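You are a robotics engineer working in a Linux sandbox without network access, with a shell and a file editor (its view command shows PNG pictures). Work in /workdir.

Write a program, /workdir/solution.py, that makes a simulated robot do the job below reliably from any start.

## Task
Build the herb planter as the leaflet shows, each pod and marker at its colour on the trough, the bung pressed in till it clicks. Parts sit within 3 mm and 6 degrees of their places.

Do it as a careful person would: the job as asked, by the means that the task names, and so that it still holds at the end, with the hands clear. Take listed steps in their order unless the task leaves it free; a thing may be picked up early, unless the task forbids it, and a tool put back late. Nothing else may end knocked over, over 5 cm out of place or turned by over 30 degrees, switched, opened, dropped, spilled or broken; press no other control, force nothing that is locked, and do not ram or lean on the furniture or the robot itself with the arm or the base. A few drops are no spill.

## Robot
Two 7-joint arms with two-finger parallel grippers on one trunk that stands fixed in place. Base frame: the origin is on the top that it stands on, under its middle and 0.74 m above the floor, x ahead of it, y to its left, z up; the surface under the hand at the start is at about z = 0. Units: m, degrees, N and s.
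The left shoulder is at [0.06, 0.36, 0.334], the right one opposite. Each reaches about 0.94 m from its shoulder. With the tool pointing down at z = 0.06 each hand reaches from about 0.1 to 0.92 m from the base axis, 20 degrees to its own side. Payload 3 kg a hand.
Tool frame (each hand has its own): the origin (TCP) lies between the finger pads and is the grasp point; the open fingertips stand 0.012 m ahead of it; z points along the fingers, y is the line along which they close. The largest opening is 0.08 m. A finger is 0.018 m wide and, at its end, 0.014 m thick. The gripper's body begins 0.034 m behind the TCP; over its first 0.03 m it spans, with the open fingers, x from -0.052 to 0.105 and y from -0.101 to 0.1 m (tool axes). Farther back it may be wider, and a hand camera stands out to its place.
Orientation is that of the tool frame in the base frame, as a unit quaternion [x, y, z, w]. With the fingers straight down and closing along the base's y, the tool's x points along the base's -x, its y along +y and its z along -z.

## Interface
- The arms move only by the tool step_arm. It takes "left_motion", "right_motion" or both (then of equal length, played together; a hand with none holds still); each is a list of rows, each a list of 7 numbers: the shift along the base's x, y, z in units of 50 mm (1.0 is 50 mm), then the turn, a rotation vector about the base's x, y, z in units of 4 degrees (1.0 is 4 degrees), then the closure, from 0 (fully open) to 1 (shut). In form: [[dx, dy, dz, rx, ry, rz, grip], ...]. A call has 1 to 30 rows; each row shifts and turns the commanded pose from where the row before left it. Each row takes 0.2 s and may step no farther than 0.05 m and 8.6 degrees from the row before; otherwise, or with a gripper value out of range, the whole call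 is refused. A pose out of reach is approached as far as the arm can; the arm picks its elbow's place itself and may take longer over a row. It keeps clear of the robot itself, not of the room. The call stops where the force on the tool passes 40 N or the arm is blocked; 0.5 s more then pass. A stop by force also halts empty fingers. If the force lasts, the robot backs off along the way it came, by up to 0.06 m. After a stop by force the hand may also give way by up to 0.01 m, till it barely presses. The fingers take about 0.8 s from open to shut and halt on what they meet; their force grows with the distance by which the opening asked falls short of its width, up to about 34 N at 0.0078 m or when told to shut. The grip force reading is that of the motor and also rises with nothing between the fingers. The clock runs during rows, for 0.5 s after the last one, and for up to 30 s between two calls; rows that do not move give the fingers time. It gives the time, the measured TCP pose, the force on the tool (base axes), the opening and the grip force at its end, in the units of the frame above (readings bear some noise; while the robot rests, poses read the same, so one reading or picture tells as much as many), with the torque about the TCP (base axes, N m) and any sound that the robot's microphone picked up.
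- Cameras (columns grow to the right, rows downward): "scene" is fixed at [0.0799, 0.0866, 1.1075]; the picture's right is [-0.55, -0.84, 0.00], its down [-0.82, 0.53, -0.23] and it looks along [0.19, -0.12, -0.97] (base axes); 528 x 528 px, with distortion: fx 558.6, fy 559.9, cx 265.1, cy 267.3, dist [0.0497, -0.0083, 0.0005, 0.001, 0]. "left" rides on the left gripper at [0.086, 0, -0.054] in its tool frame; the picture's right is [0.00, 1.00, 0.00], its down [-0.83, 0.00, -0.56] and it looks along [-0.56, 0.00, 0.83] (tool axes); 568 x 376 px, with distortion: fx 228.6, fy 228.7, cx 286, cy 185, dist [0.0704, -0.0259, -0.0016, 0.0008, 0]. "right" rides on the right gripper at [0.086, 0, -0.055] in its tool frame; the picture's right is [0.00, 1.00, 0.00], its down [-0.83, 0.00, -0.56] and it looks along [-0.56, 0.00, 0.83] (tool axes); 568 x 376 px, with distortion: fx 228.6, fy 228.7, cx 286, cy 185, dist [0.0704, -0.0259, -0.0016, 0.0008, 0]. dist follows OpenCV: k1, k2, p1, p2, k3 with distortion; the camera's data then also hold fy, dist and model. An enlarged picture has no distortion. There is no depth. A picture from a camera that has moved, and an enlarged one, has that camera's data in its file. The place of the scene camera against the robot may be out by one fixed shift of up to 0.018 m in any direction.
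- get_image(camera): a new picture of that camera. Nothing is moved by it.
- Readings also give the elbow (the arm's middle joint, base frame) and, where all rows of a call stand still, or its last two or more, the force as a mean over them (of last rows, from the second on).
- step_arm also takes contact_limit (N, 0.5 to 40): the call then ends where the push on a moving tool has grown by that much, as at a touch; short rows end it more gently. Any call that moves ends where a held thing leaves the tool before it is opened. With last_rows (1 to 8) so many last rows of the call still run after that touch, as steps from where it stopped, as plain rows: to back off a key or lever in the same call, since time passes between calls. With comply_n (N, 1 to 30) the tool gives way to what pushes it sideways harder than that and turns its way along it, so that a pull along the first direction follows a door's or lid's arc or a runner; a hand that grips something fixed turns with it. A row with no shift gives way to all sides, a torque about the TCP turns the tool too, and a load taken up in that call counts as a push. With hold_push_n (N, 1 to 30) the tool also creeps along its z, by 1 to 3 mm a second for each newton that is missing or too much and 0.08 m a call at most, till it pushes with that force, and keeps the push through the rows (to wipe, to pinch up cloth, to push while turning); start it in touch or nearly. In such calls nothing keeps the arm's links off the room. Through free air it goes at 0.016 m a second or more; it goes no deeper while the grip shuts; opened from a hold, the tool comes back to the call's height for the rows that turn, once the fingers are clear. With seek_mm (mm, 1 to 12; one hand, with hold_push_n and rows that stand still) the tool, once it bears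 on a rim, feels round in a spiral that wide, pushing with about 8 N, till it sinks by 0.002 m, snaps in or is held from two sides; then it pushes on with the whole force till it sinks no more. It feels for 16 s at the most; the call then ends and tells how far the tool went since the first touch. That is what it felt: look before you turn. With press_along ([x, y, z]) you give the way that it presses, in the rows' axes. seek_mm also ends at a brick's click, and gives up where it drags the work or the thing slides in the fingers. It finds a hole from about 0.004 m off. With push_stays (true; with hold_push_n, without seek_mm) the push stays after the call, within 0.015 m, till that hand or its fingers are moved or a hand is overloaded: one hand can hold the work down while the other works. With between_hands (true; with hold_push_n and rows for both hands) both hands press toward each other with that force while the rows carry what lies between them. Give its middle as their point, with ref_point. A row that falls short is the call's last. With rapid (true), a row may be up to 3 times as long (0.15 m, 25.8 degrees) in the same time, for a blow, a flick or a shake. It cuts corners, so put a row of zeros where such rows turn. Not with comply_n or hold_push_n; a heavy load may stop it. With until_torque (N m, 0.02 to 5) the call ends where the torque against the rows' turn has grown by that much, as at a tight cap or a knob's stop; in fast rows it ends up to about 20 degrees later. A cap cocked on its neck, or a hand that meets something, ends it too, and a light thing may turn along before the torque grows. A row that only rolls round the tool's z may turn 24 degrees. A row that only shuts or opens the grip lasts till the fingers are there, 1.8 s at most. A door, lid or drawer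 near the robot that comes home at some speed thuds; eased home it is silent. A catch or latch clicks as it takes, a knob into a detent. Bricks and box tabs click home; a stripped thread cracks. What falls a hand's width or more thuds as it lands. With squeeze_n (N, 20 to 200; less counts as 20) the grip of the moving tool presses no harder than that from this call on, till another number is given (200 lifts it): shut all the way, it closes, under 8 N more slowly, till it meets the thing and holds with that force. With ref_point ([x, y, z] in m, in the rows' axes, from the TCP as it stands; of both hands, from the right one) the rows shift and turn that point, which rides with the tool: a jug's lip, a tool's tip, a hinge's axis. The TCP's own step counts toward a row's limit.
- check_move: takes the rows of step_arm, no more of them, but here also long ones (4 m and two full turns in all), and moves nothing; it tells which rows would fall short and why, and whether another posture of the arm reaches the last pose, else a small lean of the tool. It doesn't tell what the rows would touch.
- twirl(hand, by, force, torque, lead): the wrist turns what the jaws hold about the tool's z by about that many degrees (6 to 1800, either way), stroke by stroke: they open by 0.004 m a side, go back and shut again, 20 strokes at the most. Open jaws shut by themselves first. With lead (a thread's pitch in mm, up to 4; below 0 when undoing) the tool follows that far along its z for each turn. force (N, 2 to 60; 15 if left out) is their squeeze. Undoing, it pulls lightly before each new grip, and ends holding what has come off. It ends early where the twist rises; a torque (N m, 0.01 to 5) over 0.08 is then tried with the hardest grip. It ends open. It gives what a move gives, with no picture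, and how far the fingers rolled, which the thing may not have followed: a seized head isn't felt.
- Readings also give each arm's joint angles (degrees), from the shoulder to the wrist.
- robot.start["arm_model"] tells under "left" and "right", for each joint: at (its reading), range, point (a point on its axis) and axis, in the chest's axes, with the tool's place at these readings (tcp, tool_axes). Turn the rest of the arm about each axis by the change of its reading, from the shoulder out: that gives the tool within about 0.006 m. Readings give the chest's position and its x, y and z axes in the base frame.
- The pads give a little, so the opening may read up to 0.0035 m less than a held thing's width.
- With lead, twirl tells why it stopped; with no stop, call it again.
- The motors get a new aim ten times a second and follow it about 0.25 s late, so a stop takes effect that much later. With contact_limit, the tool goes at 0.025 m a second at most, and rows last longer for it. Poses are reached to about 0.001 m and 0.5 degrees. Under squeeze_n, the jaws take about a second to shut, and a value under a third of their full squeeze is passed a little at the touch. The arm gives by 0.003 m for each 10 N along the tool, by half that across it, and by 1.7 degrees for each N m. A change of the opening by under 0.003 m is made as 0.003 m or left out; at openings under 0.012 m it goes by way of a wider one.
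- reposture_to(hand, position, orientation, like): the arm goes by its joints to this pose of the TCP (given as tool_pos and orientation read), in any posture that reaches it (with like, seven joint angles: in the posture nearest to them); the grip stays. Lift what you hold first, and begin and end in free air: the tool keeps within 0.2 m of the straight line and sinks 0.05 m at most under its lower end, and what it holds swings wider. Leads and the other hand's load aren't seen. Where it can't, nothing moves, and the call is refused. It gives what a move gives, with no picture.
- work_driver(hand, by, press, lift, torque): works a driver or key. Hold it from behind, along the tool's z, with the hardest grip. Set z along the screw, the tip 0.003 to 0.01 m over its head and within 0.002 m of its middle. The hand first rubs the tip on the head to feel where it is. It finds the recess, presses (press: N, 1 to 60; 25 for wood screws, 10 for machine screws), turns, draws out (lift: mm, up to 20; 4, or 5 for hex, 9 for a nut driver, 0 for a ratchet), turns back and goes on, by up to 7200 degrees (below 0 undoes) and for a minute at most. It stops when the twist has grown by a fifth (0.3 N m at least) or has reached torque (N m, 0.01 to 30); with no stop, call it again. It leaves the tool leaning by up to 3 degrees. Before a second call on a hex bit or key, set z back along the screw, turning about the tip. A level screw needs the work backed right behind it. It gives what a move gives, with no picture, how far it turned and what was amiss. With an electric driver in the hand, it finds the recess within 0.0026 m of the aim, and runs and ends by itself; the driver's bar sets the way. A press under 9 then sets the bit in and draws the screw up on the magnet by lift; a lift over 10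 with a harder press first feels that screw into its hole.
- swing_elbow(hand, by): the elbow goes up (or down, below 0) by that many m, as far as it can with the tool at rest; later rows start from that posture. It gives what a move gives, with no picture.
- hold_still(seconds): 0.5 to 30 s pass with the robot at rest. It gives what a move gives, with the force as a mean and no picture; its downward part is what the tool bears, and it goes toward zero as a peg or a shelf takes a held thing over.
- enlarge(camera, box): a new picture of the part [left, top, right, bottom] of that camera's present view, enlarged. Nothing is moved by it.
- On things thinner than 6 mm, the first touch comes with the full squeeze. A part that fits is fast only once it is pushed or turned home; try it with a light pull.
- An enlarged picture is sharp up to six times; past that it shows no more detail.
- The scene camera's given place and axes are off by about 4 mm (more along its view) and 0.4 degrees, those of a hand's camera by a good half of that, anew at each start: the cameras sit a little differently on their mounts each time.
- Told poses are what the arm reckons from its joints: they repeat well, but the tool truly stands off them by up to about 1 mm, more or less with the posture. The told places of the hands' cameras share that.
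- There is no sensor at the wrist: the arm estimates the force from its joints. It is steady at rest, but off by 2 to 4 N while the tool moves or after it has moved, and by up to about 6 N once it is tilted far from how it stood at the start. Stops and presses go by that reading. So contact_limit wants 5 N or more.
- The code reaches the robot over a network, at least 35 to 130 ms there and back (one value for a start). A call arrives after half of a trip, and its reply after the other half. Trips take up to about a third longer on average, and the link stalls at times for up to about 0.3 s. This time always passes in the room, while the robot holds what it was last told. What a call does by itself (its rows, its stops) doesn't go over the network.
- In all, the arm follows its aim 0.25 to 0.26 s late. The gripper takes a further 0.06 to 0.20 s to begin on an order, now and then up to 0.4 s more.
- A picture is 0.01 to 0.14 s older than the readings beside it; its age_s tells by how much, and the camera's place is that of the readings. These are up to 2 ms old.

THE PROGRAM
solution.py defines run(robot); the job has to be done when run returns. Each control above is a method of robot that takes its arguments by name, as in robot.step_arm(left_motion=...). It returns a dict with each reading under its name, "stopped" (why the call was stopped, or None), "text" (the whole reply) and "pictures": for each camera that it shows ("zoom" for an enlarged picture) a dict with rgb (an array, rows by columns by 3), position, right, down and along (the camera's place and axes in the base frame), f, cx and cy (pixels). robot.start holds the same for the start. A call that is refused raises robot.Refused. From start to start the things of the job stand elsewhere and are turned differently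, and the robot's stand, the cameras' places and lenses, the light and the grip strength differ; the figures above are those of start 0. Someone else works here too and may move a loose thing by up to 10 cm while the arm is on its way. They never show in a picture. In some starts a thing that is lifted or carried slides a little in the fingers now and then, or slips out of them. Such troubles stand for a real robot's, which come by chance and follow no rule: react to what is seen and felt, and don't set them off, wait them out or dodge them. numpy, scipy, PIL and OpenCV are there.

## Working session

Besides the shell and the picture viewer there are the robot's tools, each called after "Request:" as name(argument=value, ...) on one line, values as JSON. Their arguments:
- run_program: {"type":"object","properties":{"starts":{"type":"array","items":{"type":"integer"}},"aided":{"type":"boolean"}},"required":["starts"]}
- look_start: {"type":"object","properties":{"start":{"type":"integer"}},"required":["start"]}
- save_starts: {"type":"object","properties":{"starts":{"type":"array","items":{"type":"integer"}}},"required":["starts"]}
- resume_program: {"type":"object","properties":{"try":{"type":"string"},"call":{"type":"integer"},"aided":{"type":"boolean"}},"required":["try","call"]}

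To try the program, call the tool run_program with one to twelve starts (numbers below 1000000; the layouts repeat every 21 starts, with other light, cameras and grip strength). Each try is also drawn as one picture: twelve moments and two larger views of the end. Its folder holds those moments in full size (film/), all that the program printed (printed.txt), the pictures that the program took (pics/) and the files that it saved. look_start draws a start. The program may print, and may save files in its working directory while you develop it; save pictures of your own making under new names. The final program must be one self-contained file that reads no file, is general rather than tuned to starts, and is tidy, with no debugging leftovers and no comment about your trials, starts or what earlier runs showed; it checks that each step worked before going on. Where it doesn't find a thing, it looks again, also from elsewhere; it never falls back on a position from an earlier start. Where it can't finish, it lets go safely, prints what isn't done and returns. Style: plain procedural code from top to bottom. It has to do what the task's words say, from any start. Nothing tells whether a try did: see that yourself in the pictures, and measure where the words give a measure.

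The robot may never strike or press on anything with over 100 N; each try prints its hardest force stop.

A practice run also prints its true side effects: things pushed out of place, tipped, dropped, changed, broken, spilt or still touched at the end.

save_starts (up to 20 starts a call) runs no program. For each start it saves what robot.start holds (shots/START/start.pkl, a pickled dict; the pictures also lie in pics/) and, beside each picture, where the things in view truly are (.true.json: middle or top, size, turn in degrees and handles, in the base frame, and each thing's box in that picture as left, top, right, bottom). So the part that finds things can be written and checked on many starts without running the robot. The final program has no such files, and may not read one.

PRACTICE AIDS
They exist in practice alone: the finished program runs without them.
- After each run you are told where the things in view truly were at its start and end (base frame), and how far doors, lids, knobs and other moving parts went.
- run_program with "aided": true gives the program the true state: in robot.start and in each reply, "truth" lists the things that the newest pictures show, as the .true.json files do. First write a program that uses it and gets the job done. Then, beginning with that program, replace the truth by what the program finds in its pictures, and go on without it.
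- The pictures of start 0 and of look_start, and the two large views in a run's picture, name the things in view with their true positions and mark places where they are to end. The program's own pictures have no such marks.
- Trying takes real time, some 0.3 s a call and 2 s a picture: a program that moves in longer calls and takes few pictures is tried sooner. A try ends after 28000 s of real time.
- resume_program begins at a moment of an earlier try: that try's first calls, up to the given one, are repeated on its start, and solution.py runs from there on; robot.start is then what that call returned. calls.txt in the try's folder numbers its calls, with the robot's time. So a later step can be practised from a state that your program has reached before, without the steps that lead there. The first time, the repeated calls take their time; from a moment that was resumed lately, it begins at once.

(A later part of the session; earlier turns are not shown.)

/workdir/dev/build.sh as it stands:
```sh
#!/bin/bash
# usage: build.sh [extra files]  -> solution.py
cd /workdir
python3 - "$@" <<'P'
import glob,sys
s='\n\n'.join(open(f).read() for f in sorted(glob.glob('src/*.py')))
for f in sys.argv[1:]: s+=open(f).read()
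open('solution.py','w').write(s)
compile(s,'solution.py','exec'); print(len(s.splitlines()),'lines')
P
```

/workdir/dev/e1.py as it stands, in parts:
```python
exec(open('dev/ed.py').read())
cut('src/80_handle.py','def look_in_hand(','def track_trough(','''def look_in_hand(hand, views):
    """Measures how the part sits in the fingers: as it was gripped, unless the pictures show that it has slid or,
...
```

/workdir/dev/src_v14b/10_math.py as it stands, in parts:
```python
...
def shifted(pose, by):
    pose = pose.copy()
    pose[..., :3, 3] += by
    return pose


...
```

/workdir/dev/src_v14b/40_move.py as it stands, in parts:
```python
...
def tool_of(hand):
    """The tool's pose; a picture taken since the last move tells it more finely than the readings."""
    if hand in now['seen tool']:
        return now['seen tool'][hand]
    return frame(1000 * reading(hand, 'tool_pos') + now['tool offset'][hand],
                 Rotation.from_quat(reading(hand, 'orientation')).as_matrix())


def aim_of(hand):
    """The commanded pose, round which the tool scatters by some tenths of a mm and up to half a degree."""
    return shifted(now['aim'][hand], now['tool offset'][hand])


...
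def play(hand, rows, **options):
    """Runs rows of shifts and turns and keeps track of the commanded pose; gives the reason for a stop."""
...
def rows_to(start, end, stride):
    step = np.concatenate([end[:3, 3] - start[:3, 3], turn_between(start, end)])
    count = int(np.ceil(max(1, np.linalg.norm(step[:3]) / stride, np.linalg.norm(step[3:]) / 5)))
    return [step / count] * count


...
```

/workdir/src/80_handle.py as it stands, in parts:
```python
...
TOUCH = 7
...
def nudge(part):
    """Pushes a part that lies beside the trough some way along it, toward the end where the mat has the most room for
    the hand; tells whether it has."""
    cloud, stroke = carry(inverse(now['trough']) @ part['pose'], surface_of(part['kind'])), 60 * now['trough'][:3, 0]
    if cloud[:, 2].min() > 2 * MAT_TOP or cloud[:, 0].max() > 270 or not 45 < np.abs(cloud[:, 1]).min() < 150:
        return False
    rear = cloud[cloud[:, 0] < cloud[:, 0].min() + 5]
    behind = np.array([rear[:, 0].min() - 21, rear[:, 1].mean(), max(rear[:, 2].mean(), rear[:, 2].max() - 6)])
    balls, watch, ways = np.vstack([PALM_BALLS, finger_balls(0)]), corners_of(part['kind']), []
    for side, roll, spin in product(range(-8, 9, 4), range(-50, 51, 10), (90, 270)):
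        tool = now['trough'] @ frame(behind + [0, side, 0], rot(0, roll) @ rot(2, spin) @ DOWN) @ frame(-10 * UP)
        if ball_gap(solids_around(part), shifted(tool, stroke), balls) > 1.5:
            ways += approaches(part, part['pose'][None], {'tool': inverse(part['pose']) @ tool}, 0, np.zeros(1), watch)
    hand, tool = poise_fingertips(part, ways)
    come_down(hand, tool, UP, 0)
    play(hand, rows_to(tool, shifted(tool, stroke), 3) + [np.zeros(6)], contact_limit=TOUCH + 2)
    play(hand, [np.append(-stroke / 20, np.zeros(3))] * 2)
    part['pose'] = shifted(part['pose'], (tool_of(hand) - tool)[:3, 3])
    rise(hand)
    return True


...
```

```bash
cd /workdir; grep -v "trough 0" runs/090_start227/debug.txt | cut -c1-170 | head -90
```

```text
[1066   1]    refit 0.39 (was 0.86) [-0.41  1.64  0.28] tilt 0.0 free 0.39/0.3
[1070   2]    refit 0.44 (was 0.86) [-0.03  0.03 -0.16] tilt 0.0 free 0.44/0.2
[1080   2]    held 13.2 [-0.25 -0.13 -0.21 -0.06  0.08 -0.26]
[1095   3]    in hand 0.82 bottom [-0.21 -0.17  0.06] top [-0.29  0.15 -0.04] turn [0.06 0.04 0.09] 
[1098   4]    in hand 0.83 bottom [0.07 0.05 0.06] top [ 0.01 -0.01 -0.01] turn [-0.01  0.03 -0.02] 
[1101   4]    sink left -1.5 F [ 0.2  0.7 -1.7] off [-0.46  0.15] at [-65.14 -88.5  105.72] open 13.2
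Setback: the post was dropped on purpose.
[1106   4] search post [271.48 -81.28  75.01]
[1130  10]   examine post [272. -81.  21.  91.  -1.] 0.46 -> (array([272., -81.,  17.,  90.,  -2.]), '0.56')
[1130  10]   found (array([271.77, -81.32,  17.03,  89.94,  -1.64]), '0.56')
[1130  10] == NO PLAN
[1130  10] nudge
[1176  10]   nudged [ 270.6  -135.54   17.2    89.94   -1.64]
Setback: the post cannot be taken as it seems to lie.
[1176  10] search post [ 270.6  -135.54   17.2 ]
[1204  16]   examine post [ 272. -122.   17.   89.   -2.] 0.37 -> (array([ 270., -133.,   17.,   90.,   -1.]), '0.56')
[1204  16]   found (array([ 270.15, -133.09,   17.15,   90.02,   -1.19]), '0.56')
[1204  16] == NO PLAN
[1204  16] nudge
[1249  16]   nudged [ 268.99 -186.64   16.99   90.02   -1.19]
Setback: the post cannot be taken as it seems to lie.
[1249  16] search post [ 268.99 -186.64   16.99]
[1288  22]   examine post [ 267. -344.   17.   89.  179.] 0.43 -> False
[1311  24]   examine post [483. 157.  40.  92. -36.] 0.47 -> False
[1325  26]   examine post [473. 143.  53.  81. -36.] 0.50 -> False
[1358  32]   examine post [408.  53.  17.  90. 144.] 0.48 -> False
[1370  34]   examine post [423.  74.  12.  25. -36.] 0.49 -> False
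[1400  36]   examine post [ 269. -214.   17.   90.   -1.] 0.29 -> (array([ 265., -380.,   18.,   90.,  179.]), '0.31')
[1400  36]   found (array([ 265.39, -380.11,   17.58,   90.14,  178.68]), '0.31')
[1400  36] == NO PLAN
[1400  36] nudge
[1446  36]      stopped: stopped in row 24 (left hand): touch 
Setback: the left hand was held up on its way down.
Setback: the post cannot be taken as it seems to lie.
[1448  36] search post [ 265.39 -380.11   17.58]
[1477  42]   examine post [391.  30.   9.   7. -34.] 0.47 -> False
[1497  44]   examine post [ 270. -186.   23.   93.   -1.] 0.48 -> (array([ 270., -186.,   17.,   90.,   -1.]), '0.48')
[1497  44]   found (array([ 269.76, -186.25,   16.85,   89.74,   -1.31]), '0.48')
[1497  44] == NO PLAN
[1497  44] nudge
[1548  44]      stopped: None {'right hand out of reach, approached as far as the arm can': "row 6 (row 6: the arm would meet the robot's body; short by 0.005 m and 0.0 d
[1548  44]   nudged [ 268.87 -240.39   17.11   89.74   -1.31]
Setback: the post cannot be taken as it seems to lie.
[1549  44]      stopped: None {'right hand out of reach, approached as far as the arm can': "row 1 (row 1: the arm would meet the robot's body; short by 0.006 m and 0.0 d
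[1549  44] search post [ 268.87 -240.39   17.11]
[1549  44]    margins [(-23, [400.0, -100.0, 38.0])] own 2
[1574  50]   examine post [388.  29.   9.   9. -32.] 0.47 -> False
[1591  52]   examine post [ 266. -399.   17.   89.  179.] 0.42 -> (array([ 269., -240.,   18.,   90.,   -1.]), '0.47')
[1591  52]   found (array([ 268.56, -239.96,   17.5 ,   89.87,   -1.11]), '0.47')
[1591  52] == post: right cost 38 lean 47 yaw 74 at [ 269. -240.   18.   90.   -1.]  (19s)
[1621  53]    refit 0.47 (was 0.47) [ 2.5  -0.9   8.63] tilt 93.2 free 0.34/92.4
[1627  54]    refit 0.65 (was 0.47) [-2.76  0.77 -9.2 ] tilt 88.8 free 0.65/90.4
[1637  54]    held 12.0 [ 0.05 -0.21 -0.17 -0.07  0.02 -0.14]
[1639  54]    reposture False [  -7.   -6.   10.  138.   14.   91. -167.] [-19. -40. -16. 164.  22.  88.  61.]
[1647  56]    in hand 0.81 bottom [-1.03  0.36  2.32] top [-0.5  -0.02  1.79] turn [-0.09 -0.25  0.09] 
[1650  58]    in hand 0.82 bottom [-0.19  0.08  0.25] top [ 0.02 -0.11  0.04] turn [-0.03 -0.1   0.06] 
[1657  58]      stopped: stopped in row 30 (right hand): touch 
[1657  58]    sink left 0.8 F [ 1.8  2.8 -0.1] off [ 0.76 -0.05] at [147.79   8.61  18.84] open 12.0
[1662  59]    confirm 0.78 [-0.1   0.02  0.59 -0.2  -0.18  0.  ] 
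Not done ['bar']
cpu 188
```

```bash
cd /workdir && python3 - <<'P'
def sub(p,old,new):
    s=open(p).read(); assert s.count(old)==1,(p,old); open(p,'w').write(s.replace(old,new))
sub('src/80_handle.py','''    play(hand, [np.append(-stroke / 20, np.zeros(3))] * 2)
    part['pose'] = shifted(part['pose'], (tool_of(hand) - tool)[:3, 3])
''','''    part['pose'] = shifted(part['pose'], 0.9 * (tool_of(hand) - tool)[:3, 3])
    play(hand, rows_to(aim_of(hand), tool, 5) + [np.zeros(6)], contact_limit=TOUCH + 2)
''')
P
sed -n '/^def poise_fingertips/,/^def seated_pose/p' src/80_handle.py; sed -n '/^def bring_part/,/^def try_step/p' src/90_run.py; dev/build.sh dev/tail.py dev/resume.py dev/limit.py; grep -n "reposture_to\|refus" runs/090_start227/calls.txt | tail -8; sed -n 110,184p src/40_move.py
```

```text
def poise_fingertips(part, ways):
    """Takes a shut hand to the top of the best of some ways down to a part; gives the hand and its pose at the part."""
    stances = {hand: stance(hand, part, ways, joints_of(hand)) for hand in HANDS}
    chosen = cheapest(dict(option, hand=hand) for hand, option in stances.items() if option)
    if chosen is None:
        raise Setback('the fingertips cannot get at the %s' % part['kind'])
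    set_jaws(chosen['hand'], 0, squeeze_n=GENTLE_GRIP)
    go_to(chosen['hand'], chosen['joints'])
    return chosen['hand'], chosen['tool']


def nudge(part):
    """Pushes a part that lies beside the trough some way along it, toward the end where the mat has the most room for
    the hand; tells whether it has."""
    cloud, stroke = carry(inverse(now['trough']) @ part['pose'], surface_of(part['kind'])), 60 * now['trough'][:3, 0]
    if cloud[:, 2].min() > 2 * MAT_TOP or cloud[:, 0].max() > 270 or not 45 < np.abs(cloud[:, 1]).min() < 150:
        return False
    rear = cloud[cloud[:, 0] < cloud[:, 0].min() + 5]
    behind = np.array([rear[:, 0].min() - 21, rear[:, 1].mean(), max(rear[:, 2].mean(), rear[:, 2].max() - 6)])
    balls, watch, ways = np.vstack([PALM_BALLS, finger_balls(0)]), corners_of(part['kind']), []
    for side, roll, spin in product(range(-8, 9, 4), range(-50, 51, 10), (90, 270)):
        tool = now['trough'] @ frame(behind + [0, side, 0], rot(0, roll) @ rot(2, spin) @ DOWN) @ frame(-10 * UP)
        if ball_gap(solids_around(part), shifted(tool, stroke), balls) > 1.5:
            ways += approaches(part, part['pose'][None], {'tool': inverse(part['pose']) @ tool}, 0, np.zeros(1), watch)
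    hand, tool = poise_fingertips(part, ways)
    come_down(hand, tool, UP, 0)
    play(hand, rows_to(tool, shifted(tool, stroke), 3) + [np.zeros(6)], contact_limit=TOUCH + 2)
    part['pose'] = shifted(part['pose'], 0.9 * (tool_of(hand) - tool)[:3, 3])
    play(hand, rows_to(aim_of(hand), tool, 5) + [np.zeros(6)], contact_limit=TOUCH + 2)
    rise(hand)
    return True


def press_home(part, push):
    """Presses the bung with the shut fingertips until it clicks or, unheard, stands no higher than when it is home."""
    head = corners_of('bung')[-1, 2] + SHUT_TIPS
    ways = ways_to_take(part, {'tool': frame([0, 0, head + depth_of('bung') + 2], DOWN), 'width': -SPARE_OPENING})
    hand, tool = poise_fingertips(part, ways)
    home = np.append(tool[:2, 3], SEAT_HEIGHTS['bung'][0] + head)
    come_down(hand, tool, UP, 3)
    sink(hand, home)
    play(hand, [[0, 0, -1, 0, 0, 0]] * 26, contact_limit=push)
    left = tool_of(hand)[2, 3] - home[2]
    rise(hand)
    if not has_clicked() and abs(left) > 1.5:
        raise Setback('the bung has not clicked home')
    return True


def seated_pose(views, part):
def bring_part(step):
    """Makes one move toward having a part at a step's seat, unless one has already fallen into place. To redo an
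    earlier step, the bar has to come off first. A go in which nothing can be moved counts three times."""
    parts, bar = parts_for(step), now['parts'][-1]
    for part in parts:
        if sits_at(step, part['pose']):
            part.update(seat=step, checked=False)
            return
    if step['kind'] != 'bar' and bar['pose'] is not None and bar['pose'][2, 3] > 2 * TOP:
        bar['seat'], parts = None, [bar]
        plan = plan_to_spot(bar)
    else:
        plan = plan_step(step, parts)
    if plan is None:
        if not attempt(nudge, parts[0]):
            step['goes'] += 2
        lose(parts[0], 'cannot be taken as it seems to lie')
    move_part(plan)


def try_step(step):
2666 lines
772:772 1580.7 s reposture_to
775:775 1584.2 s reposture_to
776:776 1586.4 s reposture_to
777:777 1590.9 s reposture_to
781:781 1620.4 s reposture_to
790:790 1639.5 s reposture_to
791:791 1643.0 s reposture_to
792:792 1646.5 s reposture_to
    stops = [now['aim'][hand], *tools]
    play(hand, [row for start, end in zip(stops, stops[1:]) for row in rows_to(start, end, 30)] + [np.zeros(6)] * 2)


def reposture(hand, joints):
    """Asks the robot to go to a posture by its joints; tells whether it agreed to."""
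    pose = tool_at(hand, joints)
    try:
        reply = note(now['robot'].reposture_to(hand=hand, position=(pose[:3, 3] / 1000).tolist(), like=joints.tolist(),
                                               orientation=Rotation.from_matrix(pose[:3, :3]).as_quat().tolist()))
    except now['robot'].Refused:
        return False
    now['aim'][hand] = shifted(tool_of(hand), -now['tool offset'][hand]) if reply['stopped'] else pose
    check_held(hand, reply['stopped'])
    return True


def swing(hand, joints, splits=5):
    """Goes to a posture in legs short enough for the tool to stay near a straight line and for the robot to agree;
    the shortest go by rows. Tells whether the arm got there."""
    start = joints_of(hand)
    tools = tool_at(hand, joint_line(start, joints))
    places = tools[:, :3, 3]
    chord = places[0] + np.linspace(0, 1, len(places))[:, None] * (places[-1] - places[0])
    straight = np.linalg.norm(places - chord, axis=1).max() < 150 and places[:, 2].min() > places[[0, -1], 2].min() - 30
    if not (straight and reposture(hand, joints)):
        if splits and np.abs(joints - start).max() > 12:
            return swing(hand, (start + joints) / 2, splits - 1) and swing(hand, joints, splits - 1)
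        glide(hand, tools[::-3][::-1])
    elbows = link_frames(hand, [joints, joints_of(hand)])[2][:, :3, 3]
    return np.linalg.norm(tool_of(hand)[:3, 3] - places[-1]) < 6 and np.linalg.norm(elbows[0] - elbows[1]) < 90


def miss_cost(hand, tools):
    """High for tool poses near those at which a hand has failed before."""
    marks = np.array([(0, 0, -150), (60, 0, 0)])
    aparts = [np.linalg.norm(carry(tools, marks) - carry(tool, marks), axis=-1).max(-1) for tool in now['missed'][hand]]
    return sum(30 * np.maximum(0, 1 - apart / 50) for apart in aparts)


def travel(hand, joints):
    """Goes to a posture through free air; the other arm makes way where it has to."""
    if np.abs(joints - joints_of(hand)).max() < 1:
        return True
    scene = scene_for(hand)
    in_the_way = self_gap(hand, joint_line(joints_of(hand), joints)[::2], scene['other'], scene['load']).min() < 90
    if in_the_way and joints is not REST and np.abs(scene['other'] - REST).max() > 10:
        travel(OTHER[hand], REST)
        scene = scene_for(hand)
    route = joint_route(hand, joints_of(hand), joints, scene)
    if route is not None and all(swing(hand, stop) for stop in route):
        return True
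    now['missed'][hand].append(tool_at(hand, joints))
    return False


def best_posture(hand, poses, costs=None):
    """The handiest free posture that gives one of these tool poses, or None."""
    scene = scene_for(hand, other=REST)
    poses = np.array(poses)
    costs = np.zeros(len(poses)) if costs is None else np.array(costs, float)
    costs = costs + miss_cost(hand, poses)
    free = ball_gap(scene['solids'], poses, scene['balls']) > 17
    options = [(postures(hand, pose, np.arange(-197.0, 108, 8)), cost) for pose, cost in zip(poses[free], costs[free])]
    if not options:
        return None
    joints = np.concatenate([found for found, _ in options])
    costs = np.concatenate([np.full(len(found), cost) for found, cost in options])
    costs = costs + posture_cost(hand, joints) + np.abs(joints - joints_of(hand)).max(-1) / 60
    joints = joints[np.argsort(costs)][:400]
    joints = joints[joint_room(joints) > 4]
    if not len(joints):
        return None
    joints = joints[arm_gap(hand, joints, scene['solids'], REST, scene['load']) > 17]
    return joints[0] if len(joints) else None
```

View /workdir/runs/090_start227/film.png

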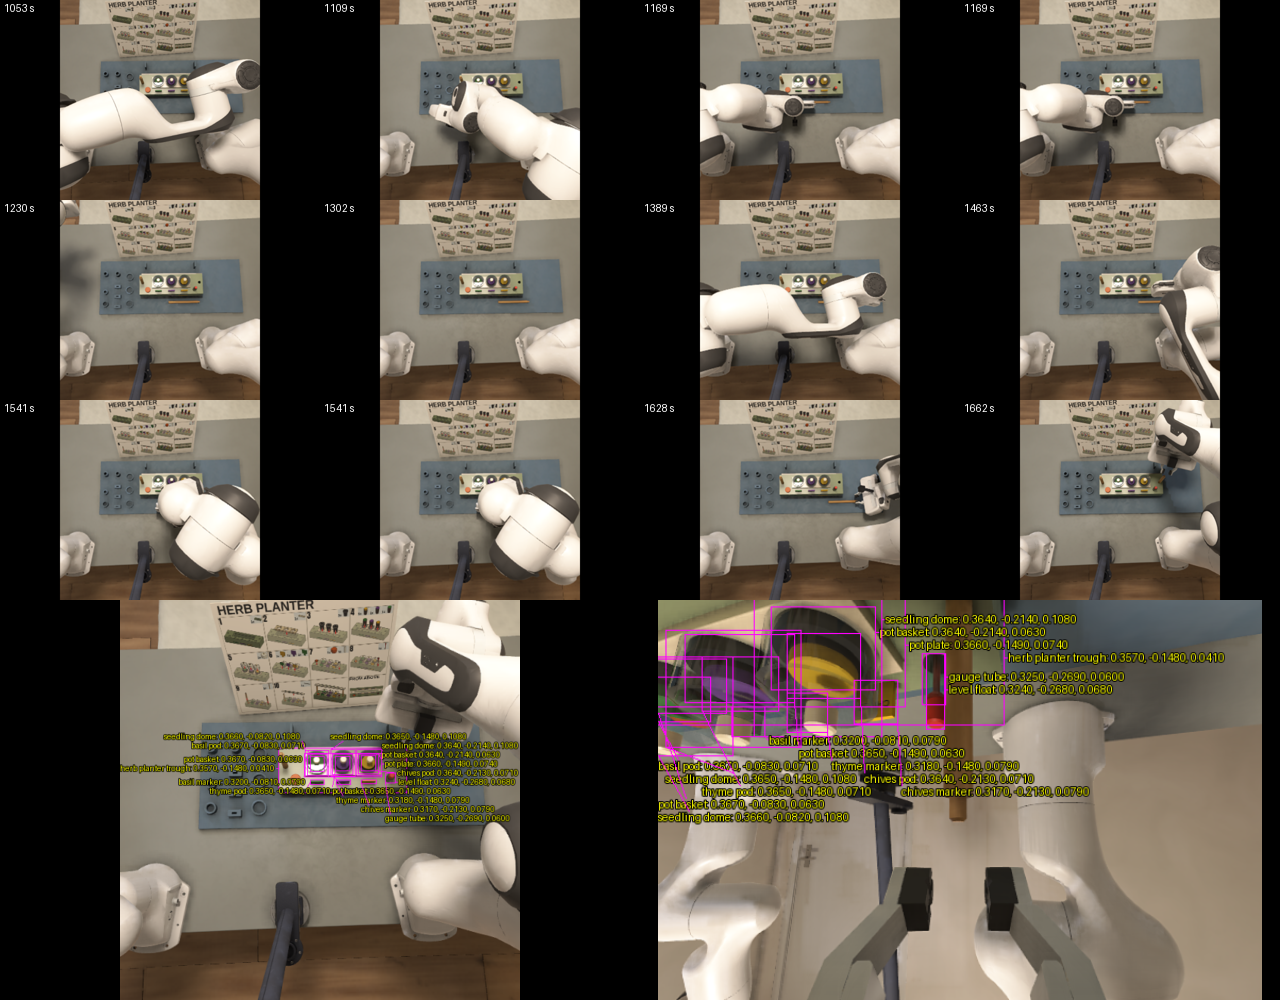

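Request:
resume_program(try="083_start227", call=563)

```text
start 227: the program ran to its end; ended at 1310 s after 123 calls; force stops 0; side effects: none; picture: runs/091_start227/film.png
truly, at the start (base frame, m): herb planter trough middle [0.358, -0.148, 0.041], turned -91.0 degrees; pot plate middle [0.244, -0.146, 0.018], turned -91.0 degrees; pot basket middle [0.259, -0.381, 0.038], turned -91.0 degrees; seedling dome middle [0.256, -0.51, 0.037], turned 43.0 degrees; basil pod middle [0.389, 0.048, 0.042], turned -10.0 degrees; basil marker middle [0.311, 0.143, 0.034], turned -91.0 degrees; pot basket middle [0.351, -0.383, 0.038], turned -91.0 degrees; seedling dome middle [0.349, -0.478, 0.037], turned -91.0 degrees; thyme pod middle [0.453, 0.069, 0.042], turned 147.0 degrees; thyme marker middle [0.366, 0.141, 0.034], turned -91.0 degrees; pot basket middle [0.443, -0.385, 0.038], turned -91.0 degrees; seedling dome middle [0.512, -0.472, 0.035], turned -25.0 degrees; chives pod middle [0.27, 0.079, 0.042], turned -91.0 degrees; chives marker middle [0.256, 0.144, 0.034], turned -91.0 degrees; gauge tube middle [0.272, 0.209, 0.052], turned -91.0 degrees; level float middle [0.337, 0.207, 0.06], turned -91.0 degrees
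truly, at the end (base frame, m): herb planter trough middle [0.357, -0.148, 0.041], turned -91.0 degrees; pot plate middle [0.366, -0.149, 0.074], turned -91.0 degrees; pot basket middle [0.364, -0.214, 0.063], turned -16.0 degrees; seedling dome middle [0.364, -0.214, 0.108], turned 93.0 degrees; basil pod middle [0.367, -0.083, 0.071], turned -6.0 degrees; basil marker middle [0.32, -0.081, 0.079], turned -91.0 degrees; pot basket middle [0.366, -0.149, 0.063], turned -41.0 degrees; seedling dome middle [0.366, -0.148, 0.108], turned -36.0 degrees; thyme pod middle [0.365, -0.148, 0.071], turned 89.0 degrees; thyme marker middle [0.319, -0.148, 0.079], turned -91.0 degrees; pot basket middle [0.367, -0.083, 0.063], turned -17.0 degrees; seedling dome middle [0.367, -0.082, 0.108], turned 6.0 degrees; chives pod middle [0.364, -0.213, 0.071], turned -158.0 degrees; chives marker middle [0.317, -0.213, 0.079], turned -91.0 degrees; gauge tube middle [0.325, -0.269, 0.06], turned -14.0 degrees; level float middle [0.325, -0.268, 0.068], turned 152.0 degrees
The planter is built.
```

```bash
cd /workdir; grep -v "trough 0\|confirm\|in hand" runs/091_start227/debug.txt | cut -c1-150 | head -50; dev/build.sh; python3 dev/lint.py | tail -1; cp solution.py dev/final_v14.py; rm -rf dev/src_v14; cp -r src dev/src_v14; md5sum solution.py; grep -n "open(\|pickle\|truth\|import " solution.py; ls runs | grep -o 'start2[345][0-9]$' | sort -u | tr '\n' ' '
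```

```text
[1054   0] search bar [ 455.01 -157.54  178.15]
[1107  10]   way up [ 410.88 -155.47   27.21   97.     88.24] [ 423.78 -155.87   25.62   83.    -91.76]
[1107  10]   examine bar [ 424. -156.   27.   85.  -92.] 0.52 -> (array([ 424., -156.,   26.,   83.,  -92.]), '0.44')
[1107  10]   found (array([ 423.78, -155.87,   25.62,   83.  ,  -91.76]), '0.44')
[1107  10] == NO PLAN
[1107  10] nudge
[1134  10]   nudged [ 422.49 -209.81   25.72   83.    -91.76]
Setback: the bar cannot be taken as it seems to lie.
[1134  10] search bar [ 422.49 -209.81   25.72]
[1177  20]   way up [ 410.76 -208.15   26.61   91.08   88.12] [ 423.75 -208.58   26.36   88.92  -91.88]
[1177  20]   examine bar [ 424. -208.   29.   91.  -92.] 0.59 -> (array([ 424., -209.,   26.,   89.,  -92.]), '0.60')
[1177  20]   found (array([ 423.75, -208.58,   26.36,   88.92,  -91.88]), '0.60')
[1177  20] == bar: right cost 58 lean 15 yaw -92 at [ 424. -209.   26.   89.  -92.] STAGE (2s)
[1184  21]    refit 0.54 (was 0.60) [ 0.45 -1.11  1.38] tilt 89.7 free 0.42/89.6
[1189  22]    refit 0.49 (was 0.60) [-0.37 -0.22 -0.16] tilt 89.1 free 0.44/89.3
[1200  22]    held 12.7 [-0.05  0.42  0.4   0.07  0.17 -0.11]
[1214  24]    sink left -1.7 F [ 2.5  0.9 -1.1] off [ 0.08 -0.06] at [342.92  85.15  23.5 ] open 12.7
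[1221  24] == bar: right cost 10 lean 0 yaw -120 at [ 430. -490.   11.    0. -120.]  (0s)
[1226  25]    refit 0.54 (was 0.60) [ 9.39 -9.03 -2.23] tilt 0.0 free 0.45/0.6
[1231  26]    refit 0.53 (was 0.60) [-0.01  0.16  0.12] tilt 0.0 free 0.50/0.6
[1241  26]    held 31.7 [ 0.51 -0.64 -0.11 -0.11  0.04  0.29]
[1255  29]      stopped: stopped in row 11 (right hand): touch 
[1255  29]    sink left 10.7 F [0.8 2.5 0.4] off [ 0.4 -0.4] at [  0.4    8.43 186.66] open 31.7
[1257  29]    push moved [ 0.3  0.7 -1.3] F [ 0.2 -0.2  9.1]
[1259  29]      stopped: stopped in row 5 (right hand): touch 
[1259  29]    sink left 8.6 F [ 1.1  0.3 -0.9] off [-0.3 -0.4] at [  0.11   8.13 184.4 ] open 31.7
[1277  29]      stopped: None {'the right tool went since the first touch': [-0.0005, 0.0026, -0.0001]}
[1277  29]    push moved [ -0.3   3.4 -10. ] F [-0.8  0.2  5.6]
[1279  29]    sink left -1.4 F [-0.8  0.5  5.6] off [0.  0.1] at [ -3.48   8.03 175.25] open 31.7
[1301  31] LOOK OVER ('dome', 'marker', 'float', 'post') [ 179.9  -147.64  328.14]
The planter is built.
cpu 46
2547 lines
over120 0 over130 0 (120, 2336)
51260251a2b1efdba6b36c00a8e3bee0  solution.py
2:from functools import lru_cache
3:from itertools import islice, product
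5:import cv2
6:import numpy as np
7:from scipy.spatial.transform import Rotation
start235 
```

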